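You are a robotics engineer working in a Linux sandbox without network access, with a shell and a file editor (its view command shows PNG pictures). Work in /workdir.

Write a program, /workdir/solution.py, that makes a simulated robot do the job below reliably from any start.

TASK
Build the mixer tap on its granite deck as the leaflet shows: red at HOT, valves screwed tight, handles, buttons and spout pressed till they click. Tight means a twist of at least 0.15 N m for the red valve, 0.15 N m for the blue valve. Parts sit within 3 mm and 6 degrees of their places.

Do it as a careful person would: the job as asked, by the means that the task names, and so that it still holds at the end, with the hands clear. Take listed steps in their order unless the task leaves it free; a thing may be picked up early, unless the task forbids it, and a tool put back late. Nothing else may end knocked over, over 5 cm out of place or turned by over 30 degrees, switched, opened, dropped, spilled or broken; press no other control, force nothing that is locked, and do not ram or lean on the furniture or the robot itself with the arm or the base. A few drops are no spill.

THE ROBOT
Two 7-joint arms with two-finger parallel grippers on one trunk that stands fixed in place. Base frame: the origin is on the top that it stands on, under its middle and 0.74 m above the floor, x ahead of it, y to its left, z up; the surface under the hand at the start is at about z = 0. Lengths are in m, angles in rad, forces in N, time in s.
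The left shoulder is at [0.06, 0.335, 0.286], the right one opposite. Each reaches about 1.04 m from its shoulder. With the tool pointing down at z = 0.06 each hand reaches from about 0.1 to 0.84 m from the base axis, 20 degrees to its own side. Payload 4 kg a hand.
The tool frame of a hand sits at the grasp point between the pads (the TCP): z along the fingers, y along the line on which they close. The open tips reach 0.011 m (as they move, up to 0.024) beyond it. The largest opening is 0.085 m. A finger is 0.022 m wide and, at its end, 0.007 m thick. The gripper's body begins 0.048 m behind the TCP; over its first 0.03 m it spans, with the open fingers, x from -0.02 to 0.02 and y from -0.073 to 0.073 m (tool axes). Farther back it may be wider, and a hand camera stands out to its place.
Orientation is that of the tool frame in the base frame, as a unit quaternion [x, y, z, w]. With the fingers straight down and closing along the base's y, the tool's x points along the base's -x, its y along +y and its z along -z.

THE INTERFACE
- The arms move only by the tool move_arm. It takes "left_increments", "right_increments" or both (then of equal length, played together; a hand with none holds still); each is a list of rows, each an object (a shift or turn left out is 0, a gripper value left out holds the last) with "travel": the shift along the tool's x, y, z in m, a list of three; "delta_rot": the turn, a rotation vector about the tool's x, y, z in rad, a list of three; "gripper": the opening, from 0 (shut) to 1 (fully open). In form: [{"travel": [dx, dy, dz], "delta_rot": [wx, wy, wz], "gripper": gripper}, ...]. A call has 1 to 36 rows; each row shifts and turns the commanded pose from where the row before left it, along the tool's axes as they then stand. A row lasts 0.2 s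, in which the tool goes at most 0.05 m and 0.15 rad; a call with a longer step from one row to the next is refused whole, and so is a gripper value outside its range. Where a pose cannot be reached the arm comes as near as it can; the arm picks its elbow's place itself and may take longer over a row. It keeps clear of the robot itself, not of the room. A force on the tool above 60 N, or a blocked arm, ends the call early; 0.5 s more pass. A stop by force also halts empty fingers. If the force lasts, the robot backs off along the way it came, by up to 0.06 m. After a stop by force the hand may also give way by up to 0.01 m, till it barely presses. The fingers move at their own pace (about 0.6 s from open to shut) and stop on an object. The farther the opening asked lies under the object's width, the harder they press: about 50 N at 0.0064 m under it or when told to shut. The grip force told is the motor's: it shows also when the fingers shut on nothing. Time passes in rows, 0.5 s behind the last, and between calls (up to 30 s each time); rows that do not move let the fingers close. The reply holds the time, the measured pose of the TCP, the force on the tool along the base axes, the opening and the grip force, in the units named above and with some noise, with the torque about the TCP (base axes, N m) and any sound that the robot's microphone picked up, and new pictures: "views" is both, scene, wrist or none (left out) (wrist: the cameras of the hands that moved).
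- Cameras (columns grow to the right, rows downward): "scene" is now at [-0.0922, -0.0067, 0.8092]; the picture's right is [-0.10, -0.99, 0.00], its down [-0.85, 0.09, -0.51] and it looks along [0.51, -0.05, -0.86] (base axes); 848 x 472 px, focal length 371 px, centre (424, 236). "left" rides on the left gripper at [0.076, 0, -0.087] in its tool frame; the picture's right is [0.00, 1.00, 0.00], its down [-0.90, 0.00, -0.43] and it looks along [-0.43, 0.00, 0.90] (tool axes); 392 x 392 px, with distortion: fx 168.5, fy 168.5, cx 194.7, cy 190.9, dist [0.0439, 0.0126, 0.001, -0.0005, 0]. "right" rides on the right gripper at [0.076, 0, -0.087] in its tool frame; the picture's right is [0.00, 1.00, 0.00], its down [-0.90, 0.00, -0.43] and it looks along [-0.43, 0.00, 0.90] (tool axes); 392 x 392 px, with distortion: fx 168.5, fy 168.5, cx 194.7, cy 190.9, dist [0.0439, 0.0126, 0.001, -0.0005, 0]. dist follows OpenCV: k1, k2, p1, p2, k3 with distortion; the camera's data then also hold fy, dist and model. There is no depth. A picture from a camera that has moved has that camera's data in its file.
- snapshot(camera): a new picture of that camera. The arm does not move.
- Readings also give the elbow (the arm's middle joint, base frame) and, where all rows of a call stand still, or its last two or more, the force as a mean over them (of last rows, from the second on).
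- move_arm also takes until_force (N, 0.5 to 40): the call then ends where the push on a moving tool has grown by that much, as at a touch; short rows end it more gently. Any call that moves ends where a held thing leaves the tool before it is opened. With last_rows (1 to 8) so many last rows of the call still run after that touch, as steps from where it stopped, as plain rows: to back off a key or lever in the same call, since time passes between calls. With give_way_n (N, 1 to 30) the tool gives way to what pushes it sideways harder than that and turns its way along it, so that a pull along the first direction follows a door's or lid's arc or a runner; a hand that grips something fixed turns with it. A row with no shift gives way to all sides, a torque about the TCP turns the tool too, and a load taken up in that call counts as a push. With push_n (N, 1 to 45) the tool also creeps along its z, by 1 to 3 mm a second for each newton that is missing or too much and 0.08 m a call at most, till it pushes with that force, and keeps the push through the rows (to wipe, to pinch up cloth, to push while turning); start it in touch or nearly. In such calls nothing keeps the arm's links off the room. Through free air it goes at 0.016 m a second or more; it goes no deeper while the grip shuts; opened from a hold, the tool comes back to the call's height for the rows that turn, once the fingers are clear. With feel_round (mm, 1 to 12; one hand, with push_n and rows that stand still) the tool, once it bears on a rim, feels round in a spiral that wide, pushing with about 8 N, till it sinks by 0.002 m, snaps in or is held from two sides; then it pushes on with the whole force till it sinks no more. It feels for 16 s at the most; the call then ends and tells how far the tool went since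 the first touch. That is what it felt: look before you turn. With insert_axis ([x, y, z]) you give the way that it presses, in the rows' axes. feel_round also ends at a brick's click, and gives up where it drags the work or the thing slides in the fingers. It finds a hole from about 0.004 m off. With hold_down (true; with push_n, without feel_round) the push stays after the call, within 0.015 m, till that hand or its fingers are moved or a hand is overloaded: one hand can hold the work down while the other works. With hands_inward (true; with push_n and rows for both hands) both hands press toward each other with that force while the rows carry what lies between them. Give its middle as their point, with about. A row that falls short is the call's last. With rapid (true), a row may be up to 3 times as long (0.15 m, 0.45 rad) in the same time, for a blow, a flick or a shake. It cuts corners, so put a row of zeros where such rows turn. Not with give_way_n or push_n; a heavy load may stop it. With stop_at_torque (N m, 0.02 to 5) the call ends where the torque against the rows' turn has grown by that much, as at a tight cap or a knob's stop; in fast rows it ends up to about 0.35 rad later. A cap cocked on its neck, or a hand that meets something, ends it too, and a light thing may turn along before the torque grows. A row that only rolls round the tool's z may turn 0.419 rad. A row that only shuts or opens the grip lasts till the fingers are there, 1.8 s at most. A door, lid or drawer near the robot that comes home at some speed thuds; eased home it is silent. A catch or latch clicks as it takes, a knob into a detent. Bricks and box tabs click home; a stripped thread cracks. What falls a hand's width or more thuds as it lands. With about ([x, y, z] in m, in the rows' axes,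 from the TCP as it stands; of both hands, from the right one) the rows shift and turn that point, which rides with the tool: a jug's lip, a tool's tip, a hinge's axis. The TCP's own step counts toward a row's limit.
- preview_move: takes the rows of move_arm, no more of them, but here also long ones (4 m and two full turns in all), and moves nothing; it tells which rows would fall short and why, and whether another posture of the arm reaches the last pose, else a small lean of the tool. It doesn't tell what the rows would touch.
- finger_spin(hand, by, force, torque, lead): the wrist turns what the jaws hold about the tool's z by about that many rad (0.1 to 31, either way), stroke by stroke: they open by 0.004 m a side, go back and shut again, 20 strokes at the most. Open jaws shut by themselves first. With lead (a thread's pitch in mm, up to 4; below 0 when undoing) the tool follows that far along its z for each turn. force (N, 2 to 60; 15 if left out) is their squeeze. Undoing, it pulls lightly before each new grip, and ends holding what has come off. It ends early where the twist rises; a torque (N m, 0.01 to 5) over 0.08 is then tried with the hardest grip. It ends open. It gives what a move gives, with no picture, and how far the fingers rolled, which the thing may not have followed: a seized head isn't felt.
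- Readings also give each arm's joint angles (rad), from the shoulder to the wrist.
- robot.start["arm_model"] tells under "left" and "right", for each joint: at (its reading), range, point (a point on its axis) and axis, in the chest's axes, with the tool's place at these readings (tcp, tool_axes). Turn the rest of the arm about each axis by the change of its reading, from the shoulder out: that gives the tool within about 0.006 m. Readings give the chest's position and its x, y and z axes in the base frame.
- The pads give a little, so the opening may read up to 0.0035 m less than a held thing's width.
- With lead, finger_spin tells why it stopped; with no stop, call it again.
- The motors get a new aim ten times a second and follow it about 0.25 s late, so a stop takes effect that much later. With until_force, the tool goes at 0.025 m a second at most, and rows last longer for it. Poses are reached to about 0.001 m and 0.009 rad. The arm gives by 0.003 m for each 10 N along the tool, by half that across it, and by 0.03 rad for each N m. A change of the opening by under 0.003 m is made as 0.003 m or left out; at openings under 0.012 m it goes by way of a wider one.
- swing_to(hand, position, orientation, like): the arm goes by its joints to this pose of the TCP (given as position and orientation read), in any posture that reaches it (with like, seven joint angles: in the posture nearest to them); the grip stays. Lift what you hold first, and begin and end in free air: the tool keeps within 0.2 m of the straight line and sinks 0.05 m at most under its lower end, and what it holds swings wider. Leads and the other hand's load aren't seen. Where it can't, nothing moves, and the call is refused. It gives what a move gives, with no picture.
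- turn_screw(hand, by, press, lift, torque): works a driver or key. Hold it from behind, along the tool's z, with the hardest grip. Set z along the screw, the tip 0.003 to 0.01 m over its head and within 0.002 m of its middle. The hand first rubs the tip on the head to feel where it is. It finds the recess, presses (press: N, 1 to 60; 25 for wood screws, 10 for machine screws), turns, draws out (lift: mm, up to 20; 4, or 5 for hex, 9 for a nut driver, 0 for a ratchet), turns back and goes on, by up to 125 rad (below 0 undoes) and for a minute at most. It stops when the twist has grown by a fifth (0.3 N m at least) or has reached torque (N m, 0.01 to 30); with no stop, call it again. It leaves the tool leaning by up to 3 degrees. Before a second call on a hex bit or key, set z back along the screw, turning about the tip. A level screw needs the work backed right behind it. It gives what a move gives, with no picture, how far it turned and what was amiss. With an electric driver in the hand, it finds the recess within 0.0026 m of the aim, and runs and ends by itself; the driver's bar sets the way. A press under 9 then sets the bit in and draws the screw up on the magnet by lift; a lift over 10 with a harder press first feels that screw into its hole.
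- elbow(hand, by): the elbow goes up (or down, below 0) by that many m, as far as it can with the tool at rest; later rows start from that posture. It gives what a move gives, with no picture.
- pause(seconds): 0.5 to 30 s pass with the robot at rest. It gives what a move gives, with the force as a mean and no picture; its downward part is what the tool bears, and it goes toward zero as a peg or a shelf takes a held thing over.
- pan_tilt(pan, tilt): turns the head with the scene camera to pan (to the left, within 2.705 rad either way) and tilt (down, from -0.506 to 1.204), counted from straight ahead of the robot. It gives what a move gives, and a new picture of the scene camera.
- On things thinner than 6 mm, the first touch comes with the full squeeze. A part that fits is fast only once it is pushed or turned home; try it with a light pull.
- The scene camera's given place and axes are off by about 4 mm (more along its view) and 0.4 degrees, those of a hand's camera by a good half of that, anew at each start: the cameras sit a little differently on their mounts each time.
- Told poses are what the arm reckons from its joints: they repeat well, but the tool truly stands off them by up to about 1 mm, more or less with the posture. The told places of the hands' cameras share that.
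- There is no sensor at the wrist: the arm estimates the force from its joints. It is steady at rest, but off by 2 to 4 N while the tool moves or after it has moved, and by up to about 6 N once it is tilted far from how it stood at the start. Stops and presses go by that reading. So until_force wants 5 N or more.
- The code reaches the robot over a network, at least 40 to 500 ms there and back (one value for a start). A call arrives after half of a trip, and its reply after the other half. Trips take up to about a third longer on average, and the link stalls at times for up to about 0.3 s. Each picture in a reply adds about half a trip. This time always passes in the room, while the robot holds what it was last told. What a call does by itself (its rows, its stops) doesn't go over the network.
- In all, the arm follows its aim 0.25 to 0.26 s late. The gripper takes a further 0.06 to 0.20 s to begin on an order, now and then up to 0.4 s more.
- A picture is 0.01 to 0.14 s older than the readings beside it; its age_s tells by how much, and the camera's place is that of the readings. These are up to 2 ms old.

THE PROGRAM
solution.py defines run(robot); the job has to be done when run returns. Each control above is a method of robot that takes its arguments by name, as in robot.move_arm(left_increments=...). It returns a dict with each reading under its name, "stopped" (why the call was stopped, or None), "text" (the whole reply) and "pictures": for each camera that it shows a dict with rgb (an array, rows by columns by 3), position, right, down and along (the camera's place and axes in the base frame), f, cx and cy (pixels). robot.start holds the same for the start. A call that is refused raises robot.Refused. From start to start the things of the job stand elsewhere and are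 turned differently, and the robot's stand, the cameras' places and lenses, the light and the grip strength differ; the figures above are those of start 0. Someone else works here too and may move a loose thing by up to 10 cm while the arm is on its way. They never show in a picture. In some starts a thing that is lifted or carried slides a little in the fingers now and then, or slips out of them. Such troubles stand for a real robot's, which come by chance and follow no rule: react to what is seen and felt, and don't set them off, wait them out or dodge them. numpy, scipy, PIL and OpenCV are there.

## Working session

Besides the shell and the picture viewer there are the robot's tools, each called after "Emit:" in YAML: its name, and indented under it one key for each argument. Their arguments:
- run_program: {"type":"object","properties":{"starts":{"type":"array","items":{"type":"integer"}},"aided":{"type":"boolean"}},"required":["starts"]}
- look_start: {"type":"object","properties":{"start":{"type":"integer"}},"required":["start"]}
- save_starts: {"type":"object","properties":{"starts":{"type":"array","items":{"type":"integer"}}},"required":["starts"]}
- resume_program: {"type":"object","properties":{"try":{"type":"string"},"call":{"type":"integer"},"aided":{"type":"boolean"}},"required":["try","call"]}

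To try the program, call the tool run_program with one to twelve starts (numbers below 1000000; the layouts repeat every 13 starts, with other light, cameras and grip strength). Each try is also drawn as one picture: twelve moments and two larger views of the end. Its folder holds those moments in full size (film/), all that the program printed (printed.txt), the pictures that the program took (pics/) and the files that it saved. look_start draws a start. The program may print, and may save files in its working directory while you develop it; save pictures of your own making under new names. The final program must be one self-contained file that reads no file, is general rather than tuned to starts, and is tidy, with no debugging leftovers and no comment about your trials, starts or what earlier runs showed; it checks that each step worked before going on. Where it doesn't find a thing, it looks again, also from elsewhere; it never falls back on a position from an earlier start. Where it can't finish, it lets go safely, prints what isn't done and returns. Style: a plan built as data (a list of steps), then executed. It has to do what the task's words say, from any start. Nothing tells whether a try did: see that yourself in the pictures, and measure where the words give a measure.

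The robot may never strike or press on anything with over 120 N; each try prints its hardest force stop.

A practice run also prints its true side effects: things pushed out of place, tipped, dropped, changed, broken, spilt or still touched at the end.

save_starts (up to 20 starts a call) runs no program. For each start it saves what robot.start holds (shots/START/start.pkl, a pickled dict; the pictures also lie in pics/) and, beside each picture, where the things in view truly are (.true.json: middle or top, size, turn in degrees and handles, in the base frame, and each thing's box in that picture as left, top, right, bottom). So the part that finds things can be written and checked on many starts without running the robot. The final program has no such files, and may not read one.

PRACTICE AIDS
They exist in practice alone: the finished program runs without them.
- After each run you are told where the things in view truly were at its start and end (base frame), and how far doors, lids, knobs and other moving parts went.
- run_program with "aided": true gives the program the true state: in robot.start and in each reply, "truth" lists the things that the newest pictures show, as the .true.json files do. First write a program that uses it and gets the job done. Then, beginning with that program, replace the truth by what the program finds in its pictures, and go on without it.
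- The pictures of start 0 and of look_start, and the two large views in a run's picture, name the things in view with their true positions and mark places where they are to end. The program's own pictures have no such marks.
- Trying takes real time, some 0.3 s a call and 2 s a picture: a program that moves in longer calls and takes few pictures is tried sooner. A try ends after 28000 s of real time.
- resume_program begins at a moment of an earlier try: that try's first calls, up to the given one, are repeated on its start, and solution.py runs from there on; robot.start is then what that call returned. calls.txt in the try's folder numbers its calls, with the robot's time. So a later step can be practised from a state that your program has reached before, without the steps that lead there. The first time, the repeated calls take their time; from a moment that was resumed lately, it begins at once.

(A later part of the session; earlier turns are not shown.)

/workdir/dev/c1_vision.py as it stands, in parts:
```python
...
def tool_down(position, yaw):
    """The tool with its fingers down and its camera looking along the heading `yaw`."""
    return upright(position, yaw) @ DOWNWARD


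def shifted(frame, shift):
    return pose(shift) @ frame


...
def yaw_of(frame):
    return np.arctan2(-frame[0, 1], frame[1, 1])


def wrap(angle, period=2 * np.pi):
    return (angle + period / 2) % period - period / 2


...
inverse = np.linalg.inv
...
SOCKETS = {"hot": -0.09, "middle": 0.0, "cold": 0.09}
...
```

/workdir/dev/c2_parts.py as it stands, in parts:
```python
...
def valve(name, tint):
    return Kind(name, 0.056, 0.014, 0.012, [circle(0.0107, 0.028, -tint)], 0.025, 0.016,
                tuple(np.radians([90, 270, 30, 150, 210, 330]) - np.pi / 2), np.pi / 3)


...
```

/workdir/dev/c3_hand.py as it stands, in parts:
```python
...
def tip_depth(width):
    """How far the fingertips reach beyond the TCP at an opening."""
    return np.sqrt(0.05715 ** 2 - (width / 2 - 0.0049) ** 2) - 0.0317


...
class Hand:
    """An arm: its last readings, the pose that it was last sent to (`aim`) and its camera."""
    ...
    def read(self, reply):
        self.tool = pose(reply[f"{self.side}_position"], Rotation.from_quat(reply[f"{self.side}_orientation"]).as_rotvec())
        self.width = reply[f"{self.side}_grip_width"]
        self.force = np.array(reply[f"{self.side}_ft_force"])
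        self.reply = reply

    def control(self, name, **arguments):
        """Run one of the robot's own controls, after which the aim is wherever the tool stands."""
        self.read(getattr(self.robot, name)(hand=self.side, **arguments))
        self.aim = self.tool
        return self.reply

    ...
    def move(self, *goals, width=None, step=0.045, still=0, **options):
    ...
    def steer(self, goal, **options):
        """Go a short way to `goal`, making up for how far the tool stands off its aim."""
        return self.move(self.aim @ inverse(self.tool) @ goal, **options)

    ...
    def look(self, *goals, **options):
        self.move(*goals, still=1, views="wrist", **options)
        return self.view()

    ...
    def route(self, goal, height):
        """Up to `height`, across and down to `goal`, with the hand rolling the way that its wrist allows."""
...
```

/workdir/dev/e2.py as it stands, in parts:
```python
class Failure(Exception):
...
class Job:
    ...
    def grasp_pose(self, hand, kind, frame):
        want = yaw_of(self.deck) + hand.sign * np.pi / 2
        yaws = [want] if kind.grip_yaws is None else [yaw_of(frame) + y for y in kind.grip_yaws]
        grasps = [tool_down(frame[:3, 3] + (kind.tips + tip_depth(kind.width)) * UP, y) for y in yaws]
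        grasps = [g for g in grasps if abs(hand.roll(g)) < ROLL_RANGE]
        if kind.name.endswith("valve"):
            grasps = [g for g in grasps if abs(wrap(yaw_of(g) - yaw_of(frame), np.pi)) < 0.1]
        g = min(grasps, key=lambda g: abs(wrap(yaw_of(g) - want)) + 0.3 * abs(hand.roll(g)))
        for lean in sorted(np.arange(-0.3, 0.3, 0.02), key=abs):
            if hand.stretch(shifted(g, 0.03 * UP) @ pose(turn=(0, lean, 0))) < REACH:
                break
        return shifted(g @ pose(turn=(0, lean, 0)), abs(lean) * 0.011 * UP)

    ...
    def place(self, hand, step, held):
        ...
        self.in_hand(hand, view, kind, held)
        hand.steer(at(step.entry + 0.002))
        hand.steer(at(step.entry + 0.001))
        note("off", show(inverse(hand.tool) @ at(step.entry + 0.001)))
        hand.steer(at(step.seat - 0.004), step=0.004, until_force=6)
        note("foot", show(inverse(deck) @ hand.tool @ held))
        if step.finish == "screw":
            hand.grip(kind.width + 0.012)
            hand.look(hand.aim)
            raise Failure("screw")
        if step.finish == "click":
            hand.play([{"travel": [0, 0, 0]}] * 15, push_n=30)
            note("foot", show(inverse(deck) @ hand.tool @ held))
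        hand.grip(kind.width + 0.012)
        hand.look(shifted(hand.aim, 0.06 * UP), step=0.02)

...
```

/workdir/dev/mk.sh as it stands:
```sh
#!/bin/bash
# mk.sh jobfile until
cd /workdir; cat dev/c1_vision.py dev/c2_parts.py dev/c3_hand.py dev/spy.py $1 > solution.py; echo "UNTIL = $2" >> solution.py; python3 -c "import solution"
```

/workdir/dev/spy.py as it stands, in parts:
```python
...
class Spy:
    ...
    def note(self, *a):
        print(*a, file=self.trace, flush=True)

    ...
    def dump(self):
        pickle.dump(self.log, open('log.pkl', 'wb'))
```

View /workdir/v/a.png

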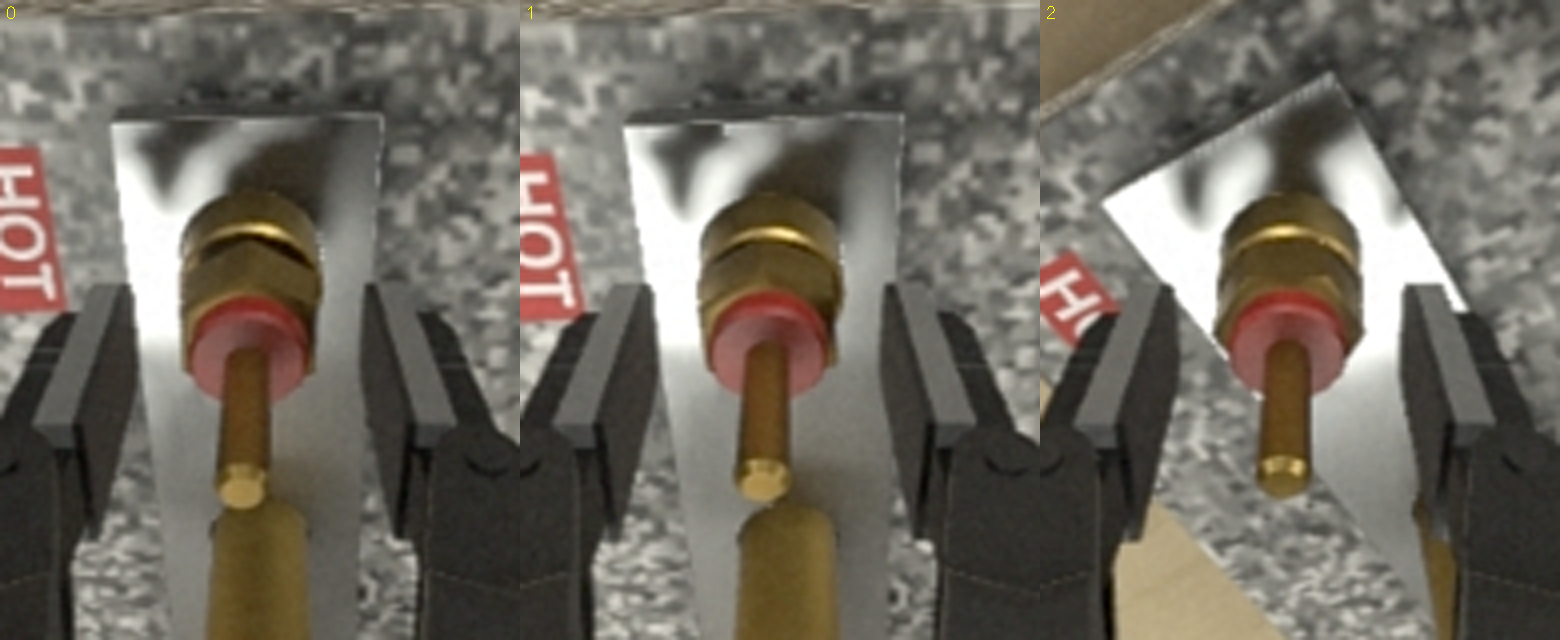

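```bash
cd /workdir; cat > dev/e3.py <<'E'
def run(robot):
    robot = Spy(robot)
    h = Hand(robot, 'right')
    h.move(tool_down(h.tool[:3, 3], yaw_of(h.tool)))
    def yaw():
        robot.note([(t['yaw'], t['centre']) for t in robot.last['truth'] if t['name'] == 'red valve'])
    h.control('finger_spin', by=31, force=15, torque=0.3, lead=1.8)
    h.look(h.aim); yaw()
    for tq in (0.5, 0.8, 1.2, 2.0):
        r = h.control('finger_spin', by=1.0, force=15, torque=tq, lead=1.8)
        h.look(h.aim); yaw()
    robot.dump()
E
dev/mk.sh dev/e3.py 0
```

```text
(no output)
```

Emit:
resume_program:
  try: "008_start0"
  call: 39
  aided: true

```text
start 0: the program ran to its end; ended at 203 s after 11 calls; force stops 0; side effects: none; picture: runs/010_start0/film.png
truly, at the start (base frame, m): granite tap deck middle [0.437, -0.135, 0.062], turned 124.0 degrees; cover plate middle [0.725, -0.352, 0.022], turned -139.0 degrees; flat rosette middle [0.723, -0.18, 0.014], turned 131.0 degrees; bell shroud middle [0.368, 0.144, 0.024], turned 133.0 degrees; spline sleeve middle [0.322, 0.193, 0.017], turned 133.0 degrees; flat rosette middle [0.667, -0.229, 0.014], turned 131.0 degrees; bell shroud middle [0.317, 0.096, 0.024], turned 133.0 degrees; spline sleeve middle [0.278, 0.152, 0.017], turned 133.0 degrees; tall spout collar middle [0.612, -0.291, 0.024], turned 131.0 degrees; spout bush middle [0.582, -0.363, 0.014], turned 131.0 degrees; red valve middle [0.712, -0.277, 0.04], turned 131.0 degrees; cross handle middle [0.257, 0.05, 0.026], turned 133.0 degrees; red button middle [0.234, 0.199, 0.018], turned 133.0 degrees; blue valve middle [0.765, -0.231, 0.04], turned 131.0 degrees; cross handle middle [0.199, -0.005, 0.026], turned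 133.0 degrees; blue button middle [0.275, 0.238, 0.018], turned 133.0 degrees
truly, at the end (base frame, m): granite tap deck middle [0.437, -0.135, 0.062], turned 124.0 degrees; cover plate middle [0.437, -0.134, 0.078], turned -55.0 degrees; flat rosette middle [0.723, -0.18, 0.014], turned 131.0 degrees; bell shroud middle [0.368, 0.144, 0.024], turned 133.0 degrees; spline sleeve middle [0.322, 0.193, 0.017], turned 133.0 degrees; flat rosette middle [0.667, -0.229, 0.014], turned 131.0 degrees; bell shroud middle [0.317, 0.096, 0.024], turned 133.0 degrees; spline sleeve middle [0.278, 0.152, 0.017], turned 133.0 degrees; tall spout collar middle [0.612, -0.291, 0.024], turned 131.0 degrees; spout bush middle [0.582, -0.363, 0.014], turned 131.0 degrees; red valve middle [0.488, -0.209, 0.117], turned 51.0 degrees; cross handle middle [0.257, 0.05, 0.026], turned 133.0 degrees; red button middle [0.234, 0.199, 0.018], turned 133.0 degrees; blue valve middle [0.765, -0.231, 0.04], turned 131.0 degrees; cross handle middle [0.199, -0.005, 0.026], turned 133.0 degrees; blue button middle [0.275, 0.238, 0.018], turned 133.0 degrees
```

```bash
cd /workdir; d=$(ls -d runs/* | tail -1); echo $d; cut -c1-250 $d/trace.txt
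```

```text
runs/010_start0
1 80.6 R 1   [ 488.4 -209.9  135.1] yaw -54.9 tilt [-1.8  0.9] F [0.7, 0.3, 0.1] T [-0.03, -0.03, -0.19] w 0.0368 0.1 J [0.0, 0.5, -0.3, 1.8, 0.2, 0.9, 1.7]  
2 145.5 R finger_spin {'by': 31, 'force': 15, 'torque': 0.3, 'lead': 1.8}  [ 488.7 -209.3  131.1] yaw -5.2 tilt [  5.3 -16.3] F [0.4, -0.3, -0.7] T [0.02, -0.1, -0.14] w 0.042 0.1 J [0.9, 0.7, 0.9, 1.8, -0.6, 1.0, -2.9]  
      >> fingers rolled: 17.977 | strokes: 6
3 146.5 R 2   [ 488.7 -209.3  131.1] yaw -5.2 tilt [  5.3 -16.3] F [0.3, -0.4, -0.7] T [0.03, -0.12, -0.14] w 0.042 0.0 J [0.9, 0.7, 0.9, 1.8, -0.6, 1.0, -2.9] pic0 
[(-95.0, [0.488, -0.209, 0.118])]
4 159.5 R finger_spin {'by': 1.0, 'force': 15, 'torque': 0.5, 'lead': 1.8}  [ 488.8 -209.3  131.3] yaw -7.5 tilt [  5.2 -12.4] F [-0.1, 0.1, 0.0] T [-0.06, -0.03, -0.15] w 0.042 0.1 J [0.9, 0.7, 0.9, 1.8, -0.6, 1.0, -3.0]  
      >> fingers rolled: 0.995 | strokes: 1
5 160.5 R 2   [ 488.8 -209.4  131.3] yaw -7.5 tilt [  5.2 -12.4] F [0.1, 0.0, 0.0] T [-0.05, -0.01, -0.14] w 0.042 0.0 J [0.9, 0.7, 0.9, 1.8, -0.6, 1.0, -3.0] pic1 
[(-152.0, [0.488, -0.209, 0.118])]
6 173.4 R finger_spin {'by': 1.0, 'force': 15, 'torque': 0.8, 'lead': 1.8}  [ 488.3 -209.2  131.6] yaw -9.9 tilt [  4.8 -14.5] F [0.0, 1.0, -0.5] T [-0.02, -0.02, -0.16] w 0.0415 0.1 J [0.9, 0.7, 0.9, 1.8, -0.6, 1.0, -3.0]  
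      >> fingers rolled: 0.995 | strokes: 1
7 174.4 R 2   [ 488.3 -209.2  131.6] yaw -9.9 tilt [  4.8 -14.5] F [-0.1, 1.0, -0.4] T [0.0, -0.03, -0.16] w 0.0415 0.0 J [0.9, 0.7, 0.9, 1.8, -0.6, 1.0, -3.0] pic2 
[(151.0, [0.488, -0.209, 0.118])]
8 187.4 R finger_spin {'by': 1.0, 'force': 15, 'torque': 1.2, 'lead': 1.8}  [ 487.1 -209.2  131.7] yaw -12.1 tilt [ -1.3 -11.9] F [0.0, -0.1, 0.2] T [-0.02, -0.09, -0.13] w 0.0415 0.1 J [0.9, 0.7, 1.0, 1.8, -0.6, 1.0, -3.0]  
      >> fingers rolled: 0.995 | strokes: 1
9 188.4 R 2   [ 487.1 -209.2  131.7] yaw -12.1 tilt [ -1.3 -11.9] F [0.0, 0.0, 0.3] T [-0.02, -0.09, -0.14] w 0.0415 0.0 J [0.9, 0.7, 1.0, 1.8, -0.6, 1.0, -3.0] pic3 
[(108.0, [0.488, -0.209, 0.117])]
10 201.5 R finger_spin {'by': 1.0, 'force': 15, 'torque': 2.0, 'lead': 1.8}  [ 487.5 -209.3  131.1] yaw -8.6 tilt [ -0.9 -12. ] F [0.3, 0.8, -0.8] T [-0.1, -0.09, -0.27] w 0.0377 0.0 J [0.9, 0.7, 0.9, 1.8, -0.6, 1.0, -3.0]  
      >> fingers rolled: 0.995 | strokes: 1
11 202.5 R 2   [ 487.5 -209.3  131.1] yaw -8.6 tilt [ -0.9 -12. ] F [0.5, 0.7, -0.3] T [-0.09, -0.06, -0.26] w 0.0377 0.0 J [0.9, 0.7, 0.9, 1.8, -0.6, 1.0, -3.0] pic4 
[(51.0, [0.488, -0.209, 0.117])]
```

```bash
cd /workdir; cat > dev/e3.py <<'E'
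def run(robot):
    robot = Spy(robot)
    h = Hand(robot, 'right')
    h.move(tool_down(h.tool[:3, 3], yaw_of(h.tool)))
    def yaw():
        robot.note([(t['yaw'], t['centre']) for t in robot.last['truth'] if t['name'] == 'red valve'])
    for k in range(3):
        r = h.control('finger_spin', by=31, force=15, torque=0.3, lead=1.75)
        if 'stopped' in r['text']: break
    robot.note({k: v for k, v in r.items() if not k.startswith(('left', 'right', 'text', 'truth'))})
    h.look(h.aim); yaw()
    for tq in (0.5, 0.8, 1.2, 2.0):
        r = h.control('finger_spin', by=1.5, force=15, torque=tq, lead=1.8)
        h.look(h.aim); yaw()
    robot.dump()
E
dev/mk.sh dev/e3.py 0
```

```text
(no output)
```

Emit:
resume_program:
  try: "008_start0"
  call: 39
  aided: true

```text
start 0: the program ran to its end; ended at 243 s after 12 calls; force stops 0; side effects: none; picture: runs/011_start0/film.png
truly, at the start (base frame, m): granite tap deck middle [0.437, -0.135, 0.062], turned 124.0 degrees; cover plate middle [0.725, -0.352, 0.022], turned -139.0 degrees; flat rosette middle [0.723, -0.18, 0.014], turned 131.0 degrees; bell shroud middle [0.368, 0.144, 0.024], turned 133.0 degrees; spline sleeve middle [0.322, 0.193, 0.017], turned 133.0 degrees; flat rosette middle [0.667, -0.229, 0.014], turned 131.0 degrees; bell shroud middle [0.317, 0.096, 0.024], turned 133.0 degrees; spline sleeve middle [0.278, 0.152, 0.017], turned 133.0 degrees; tall spout collar middle [0.612, -0.291, 0.024], turned 131.0 degrees; spout bush middle [0.582, -0.363, 0.014], turned 131.0 degrees; red valve middle [0.712, -0.277, 0.04], turned 131.0 degrees; cross handle middle [0.257, 0.05, 0.026], turned 133.0 degrees; red button middle [0.234, 0.199, 0.018], turned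 133.0 degrees; blue valve middle [0.765, -0.231, 0.04], turned 131.0 degrees; cross handle middle [0.199, -0.005, 0.026], turned 133.0 degrees; blue button middle [0.275, 0.238, 0.018], turned 133.0 degrees
truly, at the end (base frame, m): granite tap deck middle [0.437, -0.135, 0.062], turned 124.0 degrees; cover plate middle [0.437, -0.134, 0.078], turned -55.0 degrees; flat rosette middle [0.723, -0.18, 0.014], turned 131.0 degrees; bell shroud middle [0.368, 0.144, 0.024], turned 133.0 degrees; spline sleeve middle [0.322, 0.193, 0.017], turned 133.0 degrees; flat rosette middle [0.667, -0.229, 0.014], turned 131.0 degrees; bell shroud middle [0.317, 0.096, 0.024], turned 133.0 degrees; spline sleeve middle [0.278, 0.152, 0.017], turned 133.0 degrees; tall spout collar middle [0.612, -0.291, 0.024], turned 131.0 degrees; spout bush middle [0.582, -0.363, 0.014], turned 131.0 degrees; red valve middle [0.488, -0.209, 0.116], turned -142.0 degrees; cross handle middle [0.257, 0.05, 0.026], turned 133.0 degrees; red button middle [0.234, 0.199, 0.018], turned 133.0 degrees; blue valve middle [0.765, -0.231, 0.04], turned 131.0 degrees; cross handle middle [0.199, -0.005, 0.026], turned 133.0 degrees; blue button middle [0.275, 0.238, 0.018], turned 133.0 degrees
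```

```bash
cd /workdir; d=$(ls -d runs/* | tail -1); echo $d; cut -c1-350 $d/trace.txt | grep -v ' R 2 '
```

```text
runs/011_start0
1 80.6 R 1   [ 488.4 -209.9  135.1] yaw -54.9 tilt [-1.8  0.9] F [0.9, 0.1, -0.1] T [0.0, 0.0, -0.2] w 0.0368 0.1 J [0.0, 0.5, -0.3, 1.8, 0.2, 0.9, 1.7]  
2 146.6 R finger_spin {'by': 31, 'force': 15, 'torque': 0.3, 'lead': 1.75}  [ 488.7 -209.7  131.1] yaw -4.7 tilt [6.3 7.7] F [0.7, 0.5, 0.4] T [0.01, 0.06, -0.19] w 0.042 0.1 J [0.9, 0.7, 0.9, 1.8, -0.6, 1.0, -2.9]  
      >> fingers rolled: 17.977 | strokes: 6
3 198.5 R finger_spin {'by': 31, 'force': 15, 'torque': 0.3, 'lead': 1.75}  [ 490.3 -210.9  130.1] yaw 154.5 tilt [ 0.3 10.2] F [0.3, 1.0, 0.5] T [-0.16, 0.02, -0.25] w 0.0423 0.0 J [0.4, 0.5, 0.1, 1.8, -0.1, 0.8, -0.6]  
      >> fingers rolled: 7.487 | strokes: 5 | stopped: the twist at the wrist rose to the torque asked for
{'stopped': 'the twist at the wrist rose to the torque asked for', 't': 198.5, 'chest position': [-0.0002, -0.0001, 0.2858], 'chest axes': [[1.0, 0.0, 0.0], [0.0, 1.0, 0.0], [0.0, 0.0, 1.0]], 'head pan, tilt': [-0.099, 1.033], 'fingers rolled': 7.487, 'strokes': 5, 'pictures': {}}
[(-145.0, [0.488, -0.209, 0.116])]
5 211.1 R finger_spin {'by': 1.5, 'force': 15, 'torque': 0.5, 'lead': 1.8}  [ 490.2 -210.9  130.1] yaw 153.8 tilt [-0.1  8.2] F [0.9, -0.1, -0.4] T [0.13, 0.1, -0.15] w 0.0365 0.2 J [0.4, 0.5, 0.1, 1.8, -0.1, 0.8, -0.6]  
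      >> fingers rolled: 0.017 | strokes: 2 | stopped: the twist at the wrist rose to the torque asked for
[(-145.0, [0.488, -0.209, 0.116])]
7 223.7 R finger_spin {'by': 1.5, 'force': 15, 'torque': 0.8, 'lead': 1.8}  [ 491.4 -210.6  129.9] yaw 152.3 tilt [-1.5  2.4] F [1.1, 0.0, 0.3] T [0.0, 0.2, -0.18] w 0.0368 0.1 J [0.4, 0.5, 0.2, 1.8, -0.1, 0.8, -0.6]  
      >> fingers rolled: 0.017 | strokes: 2 | stopped: the twist at the wrist rose to the torque asked for
[(-145.0, [0.488, -0.209, 0.116])]
9 233.1 R finger_spin {'by': 1.5, 'force': 15, 'torque': 1.2, 'lead': 1.8}  [ 487.5 -212.2  130.2] yaw 67.3 tilt [-3.3  5. ] F [-0.1, 0.3, -0.4] T [-0.01, -0.11, -0.07] w 0.0368 0.1 J [0.6, 0.6, 0.6, 1.8, -0.4, 0.9, -1.9]  
      >> fingers rolled: 1.501 | strokes: 2
[(-145.0, [0.488, -0.209, 0.116])]
11 242.2 R finger_spin {'by': 1.5, 'force': 15, 'torque': 2.0, 'lead': 1.8}  [ 494.3 -209.6  130.4] yaw -18.5 tilt [-1.7  2.3] F [0.1, 1.2, 0.1] T [-0.25, -0.05, -0.27] w 0.0415 0.1 J [0.9, 0.7, 1.1, 1.8, -0.7, 1.1, -3.1]  
      >> fingers rolled: 1.501 | strokes: 2
[(-142.0, [0.488, -0.209, 0.116])]
```

```bash
cd /workdir; python3 - <<'E'
s=open('dev/c3_hand.py').read()
s=s.replace('''        return self.move(self.aim @ inverse(self.tool) @ goal, **options)''','''        return self.move(shifted(goal, self.aim[:3, 3] - self.tool[:3, 3]), **options)''')
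open('dev/c3_hand.py','w').write(s)
s=open('dev/c2_parts.py').read()
s=s.replace('''0.025, 0.016,
                tuple(np.radians([90, 270, 30, 150, 210, 330]) - np.pi / 2), np.pi / 3)''','0.028, 0.015)')
open('dev/c2_parts.py','w').write(s)
s=open('dev/e2.py').read()
s=s.replace('0.069','0.071').replace('''        if kind.name.endswith("valve"):
            grasps = [g for g in grasps if abs(wrap(yaw_of(g) - yaw_of(frame), np.pi)) < 0.1]
''','')
s=s.replace('''            hand.look(hand.aim)
            raise Failure("screw")
''','''            rolled = 0
            for _ in range(4):
                turn = 0
                hand.move(deck @ tool_down((0, SOCKETS[step.socket], max(step.seat - rolled * 0.00175 / 6.283, 0.015) + kind.tips + tip_depth(0.028)), hand.sign * np.pi / 2), step=0.01) if abs(wrap(yaw_of(hand.tool) - want)) < 2.5 else hand.move(*hand.route(deck @ tool_down((0, SOCKETS[step.socket], max(step.seat - rolled * 0.00175 / 6.283, 0.015) + kind.tips + tip_depth(0.028)), hand.sign * np.pi / 2), 0))
                r = hand.control("finger_spin", by=14, force=15, torque=0.5, lead=1.75)
                rolled += r["fingers rolled"]
                if r["stopped"]:
                    break
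''')
open('dev/e2.py','w').write(s)
E
dev/mk.sh dev/e2.py 15
```

```text
(no output)
```

Emit:
resume_program:
  try: "008_start0"
  call: 27
  aided: true

```text
start 0: the program ran to its end; ended at 489 s after 195 calls; force stops 0; side effects: mixer shroud on the floor; picture: runs/012_start0/film.png
truly, at the start (base frame, m): granite tap deck middle [0.437, -0.135, 0.062], turned 124.0 degrees; cover plate middle [0.725, -0.352, 0.022], turned -139.0 degrees; flat rosette middle [0.723, -0.18, 0.014], turned 131.0 degrees; bell shroud middle [0.368, 0.144, 0.024], turned 133.0 degrees; spline sleeve middle [0.322, 0.193, 0.017], turned 133.0 degrees; flat rosette middle [0.667, -0.229, 0.014], turned 131.0 degrees; bell shroud middle [0.317, 0.096, 0.024], turned 133.0 degrees; spline sleeve middle [0.278, 0.152, 0.017], turned 133.0 degrees; tall spout collar middle [0.612, -0.291, 0.024], turned 131.0 degrees; spout bush middle [0.582, -0.363, 0.014], turned 131.0 degrees; red valve middle [0.712, -0.277, 0.04], turned 131.0 degrees; cross handle middle [0.257, 0.05, 0.026], turned 133.0 degrees; red button middle [0.234, 0.199, 0.018], turned 133.0 degrees; blue valve middle [0.765, -0.231, 0.04], turned 131.0 degrees; cross handle middle [0.199, -0.005, 0.026], turned 133.0 degrees; blue button middle [0.275, 0.238, 0.018], turned 133.0 degrees
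truly, at the end (base frame, m): granite tap deck middle [0.442, -0.14, 0.062], turned 125.0 degrees; cover plate middle [0.442, -0.14, 0.078], turned -55.0 degrees; flat rosette middle [0.494, -0.214, 0.088], turned 128.0 degrees; bell shroud middle [0.494, -0.215, 0.11], turned 141.0 degrees; flat rosette middle [0.372, -0.045, 0.093], turned 145.0 degrees; spline sleeve middle [0.392, -0.078, 0.107], turned -160.0 degrees; tall spout collar middle [0.4, -0.228, 0.015], turned 103.0 degrees; spout bush middle [0.404, -0.115, 0.088], turned -27.0 degrees; cross handle middle [0.494, -0.214, 0.141], turned -145.0 degrees; red button middle [0.494, -0.215, 0.16], turned 134.0 degrees; blue valve middle [0.427, -0.092, 0.095], turned 52.0 degrees; cross handle middle [0.391, -0.066, 0.14], turned -145.0 degrees; blue button middle [0.391, -0.066, 0.159], turned 134.0 degrees; swan neck spout middle [0.136, 0.107, 0.091], turned 136.0 degrees; mixer tap leaflet middle [0.332, -0.356, 0.133], turned 140.0 degrees; valve board middle [0.682, -0.303, 0.012], turned 131.0 degrees
resumed at 27 0.0005099019513592605
```

```bash
cd /workdir; d=$(ls -d runs/* | tail -1); echo $d; grep -E '^(=====|A |B |AB|in hand|deck|off|foot|SAVED)|>>|\[0.0\]' $d/trace.txt | sed -E 's/the force on the tool changed.*/force/; s/ J \[.*//; s/ tilt .* w / w /' | cut -c1-150
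```

```text
runs/012_start0
SAVED at call 27
===== red valve hot
A [-0.9 -0.8 -0. ] r[-0.  0.  0.] 0.83
B [-0.3 -0.6  0. ] r[-0.  0.  0.] 0.73
AB [-0.5 -0.6  0.7] r[-0.  0.  0.] 0.68
32 68.5 R 1  [0.0] [ 712.2 -277.6   51.6] yaw -55.4 w 0.0244 49.3
in hand [ 1.  -0.7 -0. ] 0.46 free [ 1.1 -0.7 -0.2] [-0.  0.  0.]
deck [ 0.  -0.1 -0.1] r[ 0.  -0.   1.9]
in hand [0.8 0.1 0. ] 0.38 free [0.7 0.1 0.1] [-0.  0. -0.]
off [-0.2 -0.  -0.2] r[ 2.6 -8.1 -0.2]
      >> stopped in row 3 (right hand): force
foot [ -0.2 -89.9  21.8] r[  7.1  -1.2 119.8]
      >> fingers rolled: 13.998 | strokes: 5
      >> right hand out of reach, approached as far as the arm can: row 13 (row 13: joint 6, 7 at its end (1 is at the shoulder); short by 0.001 m and
      >> the right upper arm leant on something, up to 5 N | hardest press of base, trunk or arm so far: 96 N | stops so far: 1 | fingers rolled: 0.0 
      >> hardest press of base, trunk or arm so far: 96 N | stops so far: 1
      >> hardest press of base, trunk or arm so far: 96 N | stops so far: 1
SAVED at call 44
===== blue valve cold
      >> hardest press of base, trunk or arm so far: 96 N | stops so far: 1
A [-0.8 -0.9 -0. ] r[-0.  0.  0.] 0.81
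      >> hardest press of base, trunk or arm so far: 96 N | stops so far: 1
B [-0.2  0.  -0. ] r[-0.  0.  0.] 0.38
AB [-0.5 -0.7  0.9] r[-0.  0.  0.] 0.65
      >> hardest press of base, trunk or arm so far: 96 N | stops so far: 1
      >> hardest press of base, trunk or arm so far: 96 N | stops so far: 1
49 163.7 R 1  [0.0] [ 765.4 -231.5   54.4] yaw -55.8 w 0.0249 50.4
      >> hardest press of base, trunk or arm so far: 96 N | stops so far: 1
      >> hardest press of base, trunk or arm so far: 96 N | stops so far: 1
in hand [-1.  -0.3  0.2] 0.33 free [-0.4 -0.4  0. ] [ 0. -0.  0.]
      >> hardest press of base, trunk or arm so far: 96 N | stops so far: 1
deck None
in hand [ 0. -0. -0.] 0.31 free [ 1.5 -0.7  0.5] [-0.  0.  0.]
      >> hardest press of base, trunk or arm so far: 96 N | stops so far: 1
      >> hardest press of base, trunk or arm so far: 96 N | stops so far: 1
off [ 0.9 -0.3 -0.1] r[-0.5 -0.  -0.9]
      >> hardest press of base, trunk or arm so far: 96 N | stops so far: 1 | stopped in row 3 (right hand): force
foot [ 0.2 89.6 25.5] r[  0.    0.4 119. ]
      >> hardest press of base, trunk or arm so far: 96 N | stops so far: 1
      >> hardest press of base, trunk or arm so far: 96 N | stops so far: 1
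      >> hardest press of base, trunk or arm so far: 96 N | stops so far: 1 | fingers rolled: 0.0 | strokes: 0 | stopped: the jaws are shut, and hold 
      >> hardest press of base, trunk or arm so far: 96 N | stops so far: 1
      >> hardest press of base, trunk or arm so far: 96 N | stops so far: 1
SAVED at call 59
===== flat rosette hot
      >> hardest press of base, trunk or arm so far: 96 N | stops so far: 1
A [ 0.  -0.6  0. ] r[-0.  0.  0.] 0.89
      >> hardest press of base, trunk or arm so far: 96 N | stops so far: 1
B [-0.1 -0.7 -0. ] r[0. 0. 0.] 0.32
AB [ 0.  -0.6  0.3] r[0. 0. 0.] 0.61
      >> hardest press of base, trunk or arm so far: 96 N | stops so far: 1
      >> hardest press of base, trunk or arm so far: 96 N | stops so far: 1
64 187.8 R 1  [0.0] [ 723.3 -180.    33.3] yaw -55.5 w 0.0516 49.7
      >> hardest press of base, trunk or arm so far: 96 N | stops so far: 1
      >> hardest press of base, trunk or arm so far: 96 N | stops so far: 1
in hand [-1.  -0.3 -0. ] 0.77 free [-0.5 -0.3 -0.6] [-0.  0.  0.]
      >> hardest press of base, trunk or arm so far: 96 N | stops so far: 1
deck None
in hand [-0.9 -0.3  0. ] 0.74 free [-0.7 -0.3 -0.3] [-0.  0.  0.]
      >> hardest press of base, trunk or arm so far: 96 N | stops so far: 1
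      >> hardest press of base, trunk or arm so far: 96 N | stops so far: 1
off [ 0.2 -0.1 -0. ] r[-0.  -0.   0.8]
      >> hardest press of base, trunk or arm so far: 96 N | stops so far: 1 | stopped in row 12 (right hand): force
foot [  1.  -92.4  33.8] r[ -8.1  -1.5 116.4]
      >> hardest press of base, trunk or arm so far: 96 N | stops so far: 1
      >> hardest press of base, trunk or arm so far: 96 N | stops so far: 1
SAVED at call 71
===== flat rosette cold
      >> hardest press of base, trunk or arm so far: 96 N | stops so far: 1
A [-0.7 -0.9  0. ] r[-0.  0.  0.] 0.92
      >> hardest press of base, trunk or arm so far: 96 N | stops so far: 1
B [-0.8 -0.8  0. ] r[ 0. -0.  0.] 0.3
AB [-0.7 -0.9 -0.1] r[-0.  0.  0.] 0.61
      >> hardest press of base, trunk or arm so far: 96 N | stops so far: 1
      >> hardest press of base, trunk or arm so far: 96 N | stops so far: 1
76 208.3 R 1  [0.0] [ 667.9 -229.5   32.1] yaw -55.4 w 0.0516 49.4
      >> hardest press of base, trunk or arm so far: 96 N | stops so far: 1
      >> hardest press of base, trunk or arm so far: 96 N | stops so far: 1
in hand [-0.2 -0.3 -0. ] 0.85 free [ 0.2 -0.3 -0.6] [-0.  0.  0.]
      >> hardest press of base, trunk or arm so far: 96 N | stops so far: 1
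deck None
in hand [-0.1 -0.3 -0. ] 0.71 free [ 0.2 -0.3 -0.6] [-0. -0.  0.]
      >> hardest press of base, trunk or arm so far: 96 N | stops so far: 1
      >> hardest press of base, trunk or arm so far: 96 N | stops so far: 1
off [-0.4 -0.5 -0. ] r[-6.4 -7.9  6.2]
      >> hardest press of base, trunk or arm so far: 96 N | stops so far: 1 | stopped in row 14 (right hand): force
foot [-0.2 90.8 25. ] r[  8.3   6.  126.2]
      >> hardest press of base, trunk or arm so far: 96 N | stops so far: 1
      >> hardest press of base, trunk or arm so far: 96 N | stops so far: 1
SAVED at call 83
===== bell shroud hot
      >> hardest press of base, trunk or arm so far: 96 N | stops so far: 1
      >> hardest press of base, trunk or arm so far: 96 N | stops so far: 1
      >> hardest press of base, trunk or arm so far: 96 N | stops so far: 1
      >> hardest press of base, trunk or arm so far: 96 N | stops so far: 1
      >> hardest press of base, trunk or arm so far: 96 N | stops so far: 1
      >> hardest press of base, trunk or arm so far: 96 N | stops so far: 1
      >> hardest press of base, trunk or arm so far: 96 N | stops so far: 1
      >> hardest press of base, trunk or arm so far: 96 N | stops so far: 1
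      >> hardest press of base, trunk or arm so far: 96 N | stops so far: 1
      >> hardest press of base, trunk or arm so far: 96 N | stops so far: 1
      >> hardest press of base, trunk or arm so far: 96 N | stops so far: 1
      >> hardest press of base, trunk or arm so far: 96 N | stops so far: 1
      >> hardest press of base, trunk or arm so far: 96 N | stops so far: 1
deck [ 441.9 -140.5   73.5] r[  0.   -0.  606.3] 0.13819444444444445 mount [ 76.5   0.9 -88.9] r[-348.4 -356.  1539.9]
      >> hardest press of base, trunk or arm so far: 96 N | stops so far: 1
A [-0.2 -1.   0.1] r[ 0. -0. -0.] 0.86
      >> hardest press of base, trunk or arm so far: 96 N | stops so far: 1
B [ 0.3 -1.1  0.1] r[ 0. -0. -0.] 0.23
AB [-0.2 -1.   0.3] r[ 0. -0. -0.] 0.58
      >> hardest press of base, trunk or arm so far: 96 N | stops so far: 1
      >> hardest press of base, trunk or arm so far: 96 N | stops so far: 1
101 266.2 L 1  [0.0] [369.1 143.3  34.4] yaw 125.0 w 0.0403 49.4
      >> hardest press of base, trunk or arm so far: 96 N | stops so far: 1
      >> hardest press of base, trunk or arm so far: 96 N | stops so far: 1
in hand [-0.4  0.1 -0. ] 0.7 free [ 1.2  0.1 -1.7] [ 0. -0.  0.]
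      >> hardest press of base, trunk or arm so far: 96 N | stops so far: 1
deck [-0.1 -0.   0.3] r[ 0.   0.  -0.2]
in hand [-0.4 -0.  -0. ] 0.62 free [ 1.4  0.  -2. ] [ 0. -0.  0.]
      >> hardest press of base, trunk or arm so far: 96 N | stops so far: 1
      >> hardest press of base, trunk or arm so far: 96 N | stops so far: 1
off [ 0.2  0.2 -0.4] r[ 1.8 -0.9  2.2]
      >> hardest press of base, trunk or arm so far: 96 N | stops so far: 1 | stopped in row 7 (left hand): force
foot [ -0.4 -90.2  53.5] r[ -4.4   0.2 162.2]
      >> hardest press of base, trunk or arm so far: 96 N | stops so far: 1
      >> hardest press of base, trunk or arm so far: 96 N | stops so far: 1
SAVED at call 108
===== bell shroud cold
      >> hardest press of base, trunk or arm so far: 96 N | stops so far: 1
A [-0.2 -1.   0.1] r[ 0. -0. -0.] 0.94
      >> hardest press of base, trunk or arm so far: 96 N | stops so far: 1
B [-0.3 -0.8  0.1] r[ 0. -0. -0.] 0.38
AB [-0.4 -1.   0.7] r[ 0. -0. -0.] 0.67
      >> hardest press of base, trunk or arm so far: 96 N | stops so far: 1
      >> hardest press of base, trunk or arm so far: 96 N | stops so far: 1
113 287.8 L 1  [0.0] [317.   95.3  35. ] yaw 124.7 w 0.0403 49.7
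      >> hardest press of base, trunk or arm so far: 96 N | stops so far: 1
      >> hardest press of base, trunk or arm so far: 96 N | stops so far: 1
in hand [ 0.   0.2 -0. ] 0.73 free [ 1.5  0.2 -1.7] [0. 0. 0.]
      >> hardest press of base, trunk or arm so far: 96 N | stops so far: 1
deck [ 0.3  0.1 -0.4] r[-0.  0. -0.]
in hand [-0.   0.1 -0. ] 0.83 free [ 1.7  0.2 -1.9] [ 0. -0.  0.]
      >> hardest press of base, trunk or arm so far: 96 N | stops so far: 1
      >> hardest press of base, trunk or arm so far: 96 N | stops so far: 1
off [-0.4  0.3 -0.5] r[1.8 3.6 2.1]
      >> hardest press of base, trunk or arm so far: 96 N | stops so far: 1 | stopped in row 11 (left hand): force
foot [-0.3 89.6 35.4] r[  3.7   1.6 162.1]
      >> heard: thud | hardest press of base, trunk or arm so far: 96 N | stops so far: 1
      >> heard: thud, thud, thud, thud | hardest press of base, trunk or arm so far: 96 N | stops so far: 1
SAVED at call 120
===== spline sleeve hot
      >> heard: thud | hardest press of base, trunk or arm so far: 96 N | stops so far: 1
A [ 0.  -0.4 -0. ] r[ 0.  0. -0.] 0.97
      >> hardest press of base, trunk or arm so far: 96 N | stops so far: 1
B [-0.1 -0.6 -0. ] r[ 0.  0. -0.] 0.39
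AB [ 0.  -0.4 -0.3] r[ 0.  0. -0.] 0.65
      >> hardest press of base, trunk or arm so far: 96 N | stops so far: 1
      >> hardest press of base, trunk or arm so far: 96 N | stops so far: 1
125 307.3 L 1  [0.0] [322.6 192.7  37.2] yaw 124.8 w 0.0148 49.8
      >> hardest press of base, trunk or arm so far: 96 N | stops so far: 1
      >> hardest press of base, trunk or arm so far: 96 N | stops so far: 1
in hand [0.3 0.5 0. ] 0.6 free [ 0.5  0.5 -0.2] [0. 0. 0.]
      >> hardest press of base, trunk or arm so far: 96 N | stops so far: 1
deck [ 0.  -0.   0.5] r[-0.  -0.  -0.3]
in hand [0.2 0.3 0. ] 0.57 free [0.1 0.3 0.2] [-0.  0. -0.]
      >> hardest press of base, trunk or arm so far: 96 N | stops so far: 1
      >> hardest press of base, trunk or arm so far: 96 N | stops so far: 1
off [-0.1  0.3 -0.3] r[-3.6 -2.6 -2.1]
      >> hardest press of base, trunk or arm so far: 96 N | stops so far: 1 | stopped in row 7 (left hand): force
foot [  0.3 -89.9  51.4] r[ -2.9  -3.4 157.9]
      >> hardest press of base, trunk or arm so far: 96 N | stops so far: 1
      >> hardest press of base, trunk or arm so far: 96 N | stops so far: 1
SAVED at call 132
===== spline sleeve cold
      >> hardest press of base, trunk or arm so far: 96 N | stops so far: 1
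A [-0.2 -0.8 -0. ] r[ 0.  0. -0.] 0.9
      >> hardest press of base, trunk or arm so far: 96 N | stops so far: 1
B [-0.2 -1.   0. ] r[ 0. -0. -0.] 0.44
AB [-0.1 -0.8 -0.4] r[ 0. -0. -0.] 0.66
      >> hardest press of base, trunk or arm so far: 96 N | stops so far: 1
      >> hardest press of base, trunk or arm so far: 96 N | stops so far: 1
137 328.8 L 1  [0.0] [278.4 150.8  37. ] yaw 124.6 w 0.0148 50.2
      >> hardest press of base, trunk or arm so far: 96 N | stops so far: 1
      >> hardest press of base, trunk or arm so far: 96 N | stops so far: 1
in hand [-0.3  0.6  0. ] 0.59 free [-0.   0.6 -0.2] [0. 0. 0.]
      >> hardest press of base, trunk or arm so far: 96 N | stops so far: 1
deck [-0.1 -0.1 -0.5] r[-0.  0. -2.]
in hand [-0.5  0.5  0. ] 0.53 free [ 0.4  0.4 -1.2] [ 0. -0.  0.]
      >> hardest press of base, trunk or arm so far: 96 N | stops so far: 1
      >> hardest press of base, trunk or arm so far: 96 N | stops so far: 1
off [0.2 0.7 0.7] r[6.3 3.5 0.5]
      >> hardest press of base, trunk or arm so far: 96 N | stops so far: 1
foot [-0.8 90.9 45.3] r[  6.6   5.  160.5]
      >> hardest press of base, trunk or arm so far: 96 N | stops so far: 1
      >> hardest press of base, trunk or arm so far: 96 N | stops so far: 1
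SAVED at call 144
===== cross handle hot
      >> hardest press of base, trunk or arm so far: 96 N | stops so far: 1
A [-0.  -0.7 -0. ] r[ 0.  0. -0.] 0.73
      >> hardest press of base, trunk or arm so far: 96 N | stops so far: 1
B [-0.3 -0.  -0.1] r[ 0.  0. -0.] 0.26
AB [ 0.1 -0.6 -1. ] r[ 0.  0. -0.] 0.47
      >> hardest press of base, trunk or arm so far: 96 N | stops so far: 1
      >> hardest press of base, trunk or arm so far: 96 N | stops so far: 1
149 347.7 L 1  [0.0] [257.2  50.   45.4] yaw 88.2 w 0.0365 49.4
      >> hardest press of base, trunk or arm so far: 96 N | stops so far: 1
      >> hardest press of base, trunk or arm so far: 96 N | stops so far: 1
in hand [ 0.2  0.1 -0. ] 0.64 free [ 0.4  0.  -0.2] [-0. -0.  0.]
      >> hardest press of base, trunk or arm so far: 96 N | stops so far: 1
deck [-0.   0.3  0.1] r[-0.   0.  -0.9]
in hand [ 0.1  0.  -0. ] 0.64 free [ 0.3  0.  -0.2] [-0. -0.  0.]
      >> hardest press of base, trunk or arm so far: 96 N | stops so far: 1
      >> hardest press of base, trunk or arm so far: 96 N | stops so far: 1
off [-0.3  0.3 -0.9] r[ 7.9  2.4 -2. ]
      >> hardest press of base, trunk or arm so far: 96 N | stops so far: 1
foot [  0.2 -90.7  51.4] r[   0.4    8.6 1568.8]
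      >> hardest press of base, trunk or arm so far: 96 N | stops so far: 1
foot [  0.4 -92.1  50.7] r[ -11.2   14.2 1568.8]
      >> hardest press of base, trunk or arm so far: 96 N | stops so far: 1
      >> hardest press of base, trunk or arm so far: 96 N | stops so far: 1
SAVED at call 157
===== cross handle cold
      >> hardest press of base, trunk or arm so far: 96 N | stops so far: 1
A [-0.2  1.4 -0.1] r[ 0.  0. -0.] 0.79
      >> hardest press of base, trunk or arm so far: 96 N | stops so far: 1
B [ 0.   1.6 -0.1] r[ 0.  0. -0.] 0.01
AB [ 0.4  1.2 -2.5] r[ 0.  0. -0.] 0.43
      >> hardest press of base, trunk or arm so far: 96 N | stops so far: 1
      >> hardest press of base, trunk or arm so far: 96 N | stops so far: 1
162 373.0 L 1  [0.0] [198.4  -4.6  45.1] yaw 88.2 w 0.0365 49.5
      >> hardest press of base, trunk or arm so far: 96 N | stops so far: 1
      >> hardest press of base, trunk or arm so far: 96 N | stops so far: 1
in hand [ 1.2 -0.2 -0. ] 0.69 free [ 1.1 -0.2  0.2] [ 0. -0.  0.]
      >> hardest press of base, trunk or arm so far: 96 N | stops so far: 1
deck [-0.  -0.3 -0.2] r[-0.   0.  -1.1]
in hand [ 1.2 -0.1 -0. ] 0.64 free [ 1.1 -0.1  0.1] [ 0. -0.  0.]
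      >> hardest press of base, trunk or arm so far: 96 N | stops so far: 1
      >> hardest press of base, trunk or arm so far: 96 N | stops so far: 1
off [-0.3 -0.3 -0.7] r[-8.6 13.2  6.3]
      >> hardest press of base, trunk or arm so far: 96 N | stops so far: 1 | stopped in row 7 (left hand): force
foot [-0.4 89.9 51.4] r[  12.5   -9.8 1576.8]
      >> heard: snap | hardest press of base, trunk or arm so far: 96 N | stops so far: 1
foot [-0.6 89.9 50.1] r[   2.9   -1.8 1576.9]
      >> hardest press of base, trunk or arm so far: 96 N | stops so far: 1
      >> hardest press of base, trunk or arm so far: 96 N | stops so far: 1
SAVED at call 170
===== red button hot
      >> left hand out of reach, approached as far as the arm can: row 13 (row 13: joint 4 at its end (1 is at the shoulder); short by 0.02 m and 0.0 
A [1.1 2.3 0. ] r[-0.  0. -0.] 0.31
      >> hardest press of base, trunk or arm so far: 96 N | stops so far: 1
B [ 0.1 -0.2  0. ] r[ 0. -0. -0.] 0.65
AB [ 0.   0.2 -0.3] r[ 0. -0. -0.] 0.49
      >> hardest press of base, trunk or arm so far: 96 N | stops so far: 1
      >> hardest press of base, trunk or arm so far: 96 N | stops so far: 1
175 400.7 L 1  [0.0] [234.2 199.3  44.5] yaw 124.5 w 0.0215 49.2
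      >> hardest press of base, trunk or arm so far: 96 N | stops so far: 1
      >> hardest press of base, trunk or arm so far: 96 N | stops so far: 1
in hand [-0.6 -0.   0. ] 0.35 free [-0.4 -0.  -0.3] [ 0. -0.  0.]
      >> left hand out of reach, approached as far as the arm can: row 19 (row 19: joint 4 at its end (1 is at the shoulder); short by 0.016 m and 0.0
deck [0.3 0.7 0.1] r[ 0.   0.  -0.6]
in hand [-0.8  0.3  0. ] 0.46 free [-0.3  0.2 -0.7] [0. 0. 0.]
      >> hardest press of base, trunk or arm so far: 96 N | stops so far: 1
      >> hardest press of base, trunk or arm so far: 96 N | stops so far: 1
off [0.4 0.1 0.6] r[ -1.2 -71.5  -6.5]
      >> hardest press of base, trunk or arm so far: 96 N | stops so far: 1 | stopped in row 4 (left hand): force
foot [ -0.2 -92.7  79.7] r[-70.7   2.1 153.8]
      >> hardest press of base, trunk or arm so far: 96 N | stops so far: 1
foot [  0.  -93.9  78.7] r[-82.5  -0.9 155.6]
      >> hardest press of base, trunk or arm so far: 96 N | stops so far: 1
      >> hardest press of base, trunk or arm so far: 96 N | stops so far: 1
SAVED at call 183
===== blue button cold
      >> left hand out of reach, approached as far as the arm can: row 18 (row 18: joint 4 at its end (1 is at the shoulder); short by 0.041 m and 0.0
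A [-0.2  0.5  0. ] r[ 0. -0. -0.] 0.52
      >> hardest press of base, trunk or arm so far: 96 N | stops so far: 1
B [ 0.2 -0.1  0. ] r[ 0. -0. -0.] 0.62
AB [ 0.2  0.5 -0.9] r[ 0. -0. -0.] 0.6
      >> hardest press of base, trunk or arm so far: 96 N | stops so far: 1
      >> hardest press of base, trunk or arm so far: 96 N | stops so far: 1
188 427.8 L 1  [0.0] [275.4 238.   44.6] yaw 124.7 w 0.0215 49.6
      >> hardest press of base, trunk or arm so far: 96 N | stops so far: 1
      >> hardest press of base, trunk or arm so far: 96 N | stops so far: 1
in hand [ 0.3  0.  -0. ] 0.46 free [-0.1  0.   0.6] [ 0. -0.  0.]
      >> hardest press of base, trunk or arm so far: 96 N | stops so far: 1
deck [ 0.4  0.5 -0.7] r[-0.   0.  -0.8]
in hand [ 0.4  0.  -0. ] 0.6 free [ 0.4  0.  -0. ] [ 0. -0. -0.]
      >> hardest press of base, trunk or arm so far: 96 N | stops so far: 1
      >> hardest press of base, trunk or arm so far: 96 N | stops so far: 1
off [-0.2  1.   0.3] r[ 3.6 16.1 -1.6]
      >> heard: snap | hardest press of base, trunk or arm so far: 96 N | stops so far: 1 | stopped in row 4 (left hand): force
foot [-0.4 88.8 78. ] r[  9.2   3.9 158.4]
      >> hardest press of base, trunk or arm so far: 96 N | stops so far: 1
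foot [-0.5 88.8 77.9] r[  2.9   3.3 160.2]
      >> hardest press of base, trunk or arm so far: 96 N | stops so far: 1
      >> hardest press of base, trunk or arm so far: 96 N | stops so far: 1
SAVED at call 196
===== tall spout collar middle
      >> hardest press of base, trunk or arm so far: 96 N | stops so far: 1
      >> hardest press of base, trunk or arm so far: 96 N | stops so far: 1
      >> hardest press of base, trunk or arm so far: 96 N | stops so far: 1
A [-0.7 -0.9  0.1] r[0. 0. 0.] 0.79
      >> hardest press of base, trunk or arm so far: 96 N | stops so far: 1
B [-0.8 -0.5  0.1] r[0. 0. 0.] 0.36
AB [-0.7 -0.9 -0. ] r[-0.  0.  0.] 0.54
      >> hardest press of base, trunk or arm so far: 96 N | stops so far: 1
      >> hardest press of base, trunk or arm so far: 96 N | stops so far: 1
203 459.6 R 1  [0.0] [ 612.3 -292.3   44.3] yaw -55.4 w 0.0412 49.4
      >> hardest press of base, trunk or arm so far: 96 N | stops so far: 1
      >> hardest press of base, trunk or arm so far: 96 N | stops so far: 1
in hand [-0.4 -0.2  0. ] 0.71 free [-1.1 -0.2  0.7] [ 0. -0.  0.]
      >> hardest press of base, trunk or arm so far: 96 N | stops so far: 1
deck None
in hand [-0.6 -0.3  0. ] 0.6 free [-1.6 -0.4  1.2] [ 0. -0.  0.]
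      >> hardest press of base, trunk or arm so far: 96 N | stops so far: 1
      >> hardest press of base, trunk or arm so far: 96 N | stops so far: 1
off [-0.1  0.5 -0.5] r[ 1.8 -0.9  1.8]
      >> hardest press of base, trunk or arm so far: 96 N | stops so far: 1 | stopped in row 3 (right hand): force
foot [ 0.5  1.  49.7] r[  0.8  -1.8 121.8]
      >> hardest press of base, trunk or arm so far: 96 N | stops so far: 1
      >> hardest press of base, trunk or arm so far: 96 N | stops so far: 1
SAVED at call 210
===== spout bush middle
      >> hardest press of base, trunk or arm so far: 96 N | stops so far: 1
A [-0.6 -1.4 -0. ] r[ 0. -0.  0.] 0.86
      >> hardest press of base, trunk or arm so far: 96 N | stops so far: 1
B [-0.7 -1.  -0. ] r[ 0. -0.  0.] 0.35
AB [-0.8 -1.4 -0.7] r[ 0. -0.  0.] 0.56
      >> hardest press of base, trunk or arm so far: 96 N | stops so far: 1
      >> hardest press of base, trunk or arm so far: 96 N | stops so far: 1
215 478.2 R 1  [0.0] [ 582.5 -364.9   33.8] yaw -55.3 w 0.0368 49.5
      >> hardest press of base, trunk or arm so far: 96 N | stops so far: 1
      >> hardest press of base, trunk or arm so far: 96 N | stops so far: 1
in hand [-0.1 -0.2 -0. ] 0.76 free [ 0.3 -0.1 -0.5] [-0.  0.  0.]
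      >> hardest press of base, trunk or arm so far: 96 N | stops so far: 1
deck None
in hand [-0.1 -0.3 -0. ] 0.73 free [ 0.1 -0.3 -0.2] [-0.  0. -0.]
      >> hardest press of base, trunk or arm so far: 96 N | stops so far: 1
      >> hardest press of base, trunk or arm so far: 96 N | stops so far: 1
off [ 0.3  0.2 -0.5] r[-1.8  0.9 -1. ]
      >> hardest press of base, trunk or arm so far: 96 N | stops so far: 1 | stopped in row 3 (right hand): force
foot [-0.2 -0.1 49.6] r[ -0.8   1.8 119.1]
      >> hardest press of base, trunk or arm so far: 96 N | stops so far: 1
      >> hardest press of base, trunk or arm so far: 96 N | stops so far: 1
SAVED at call 222
```

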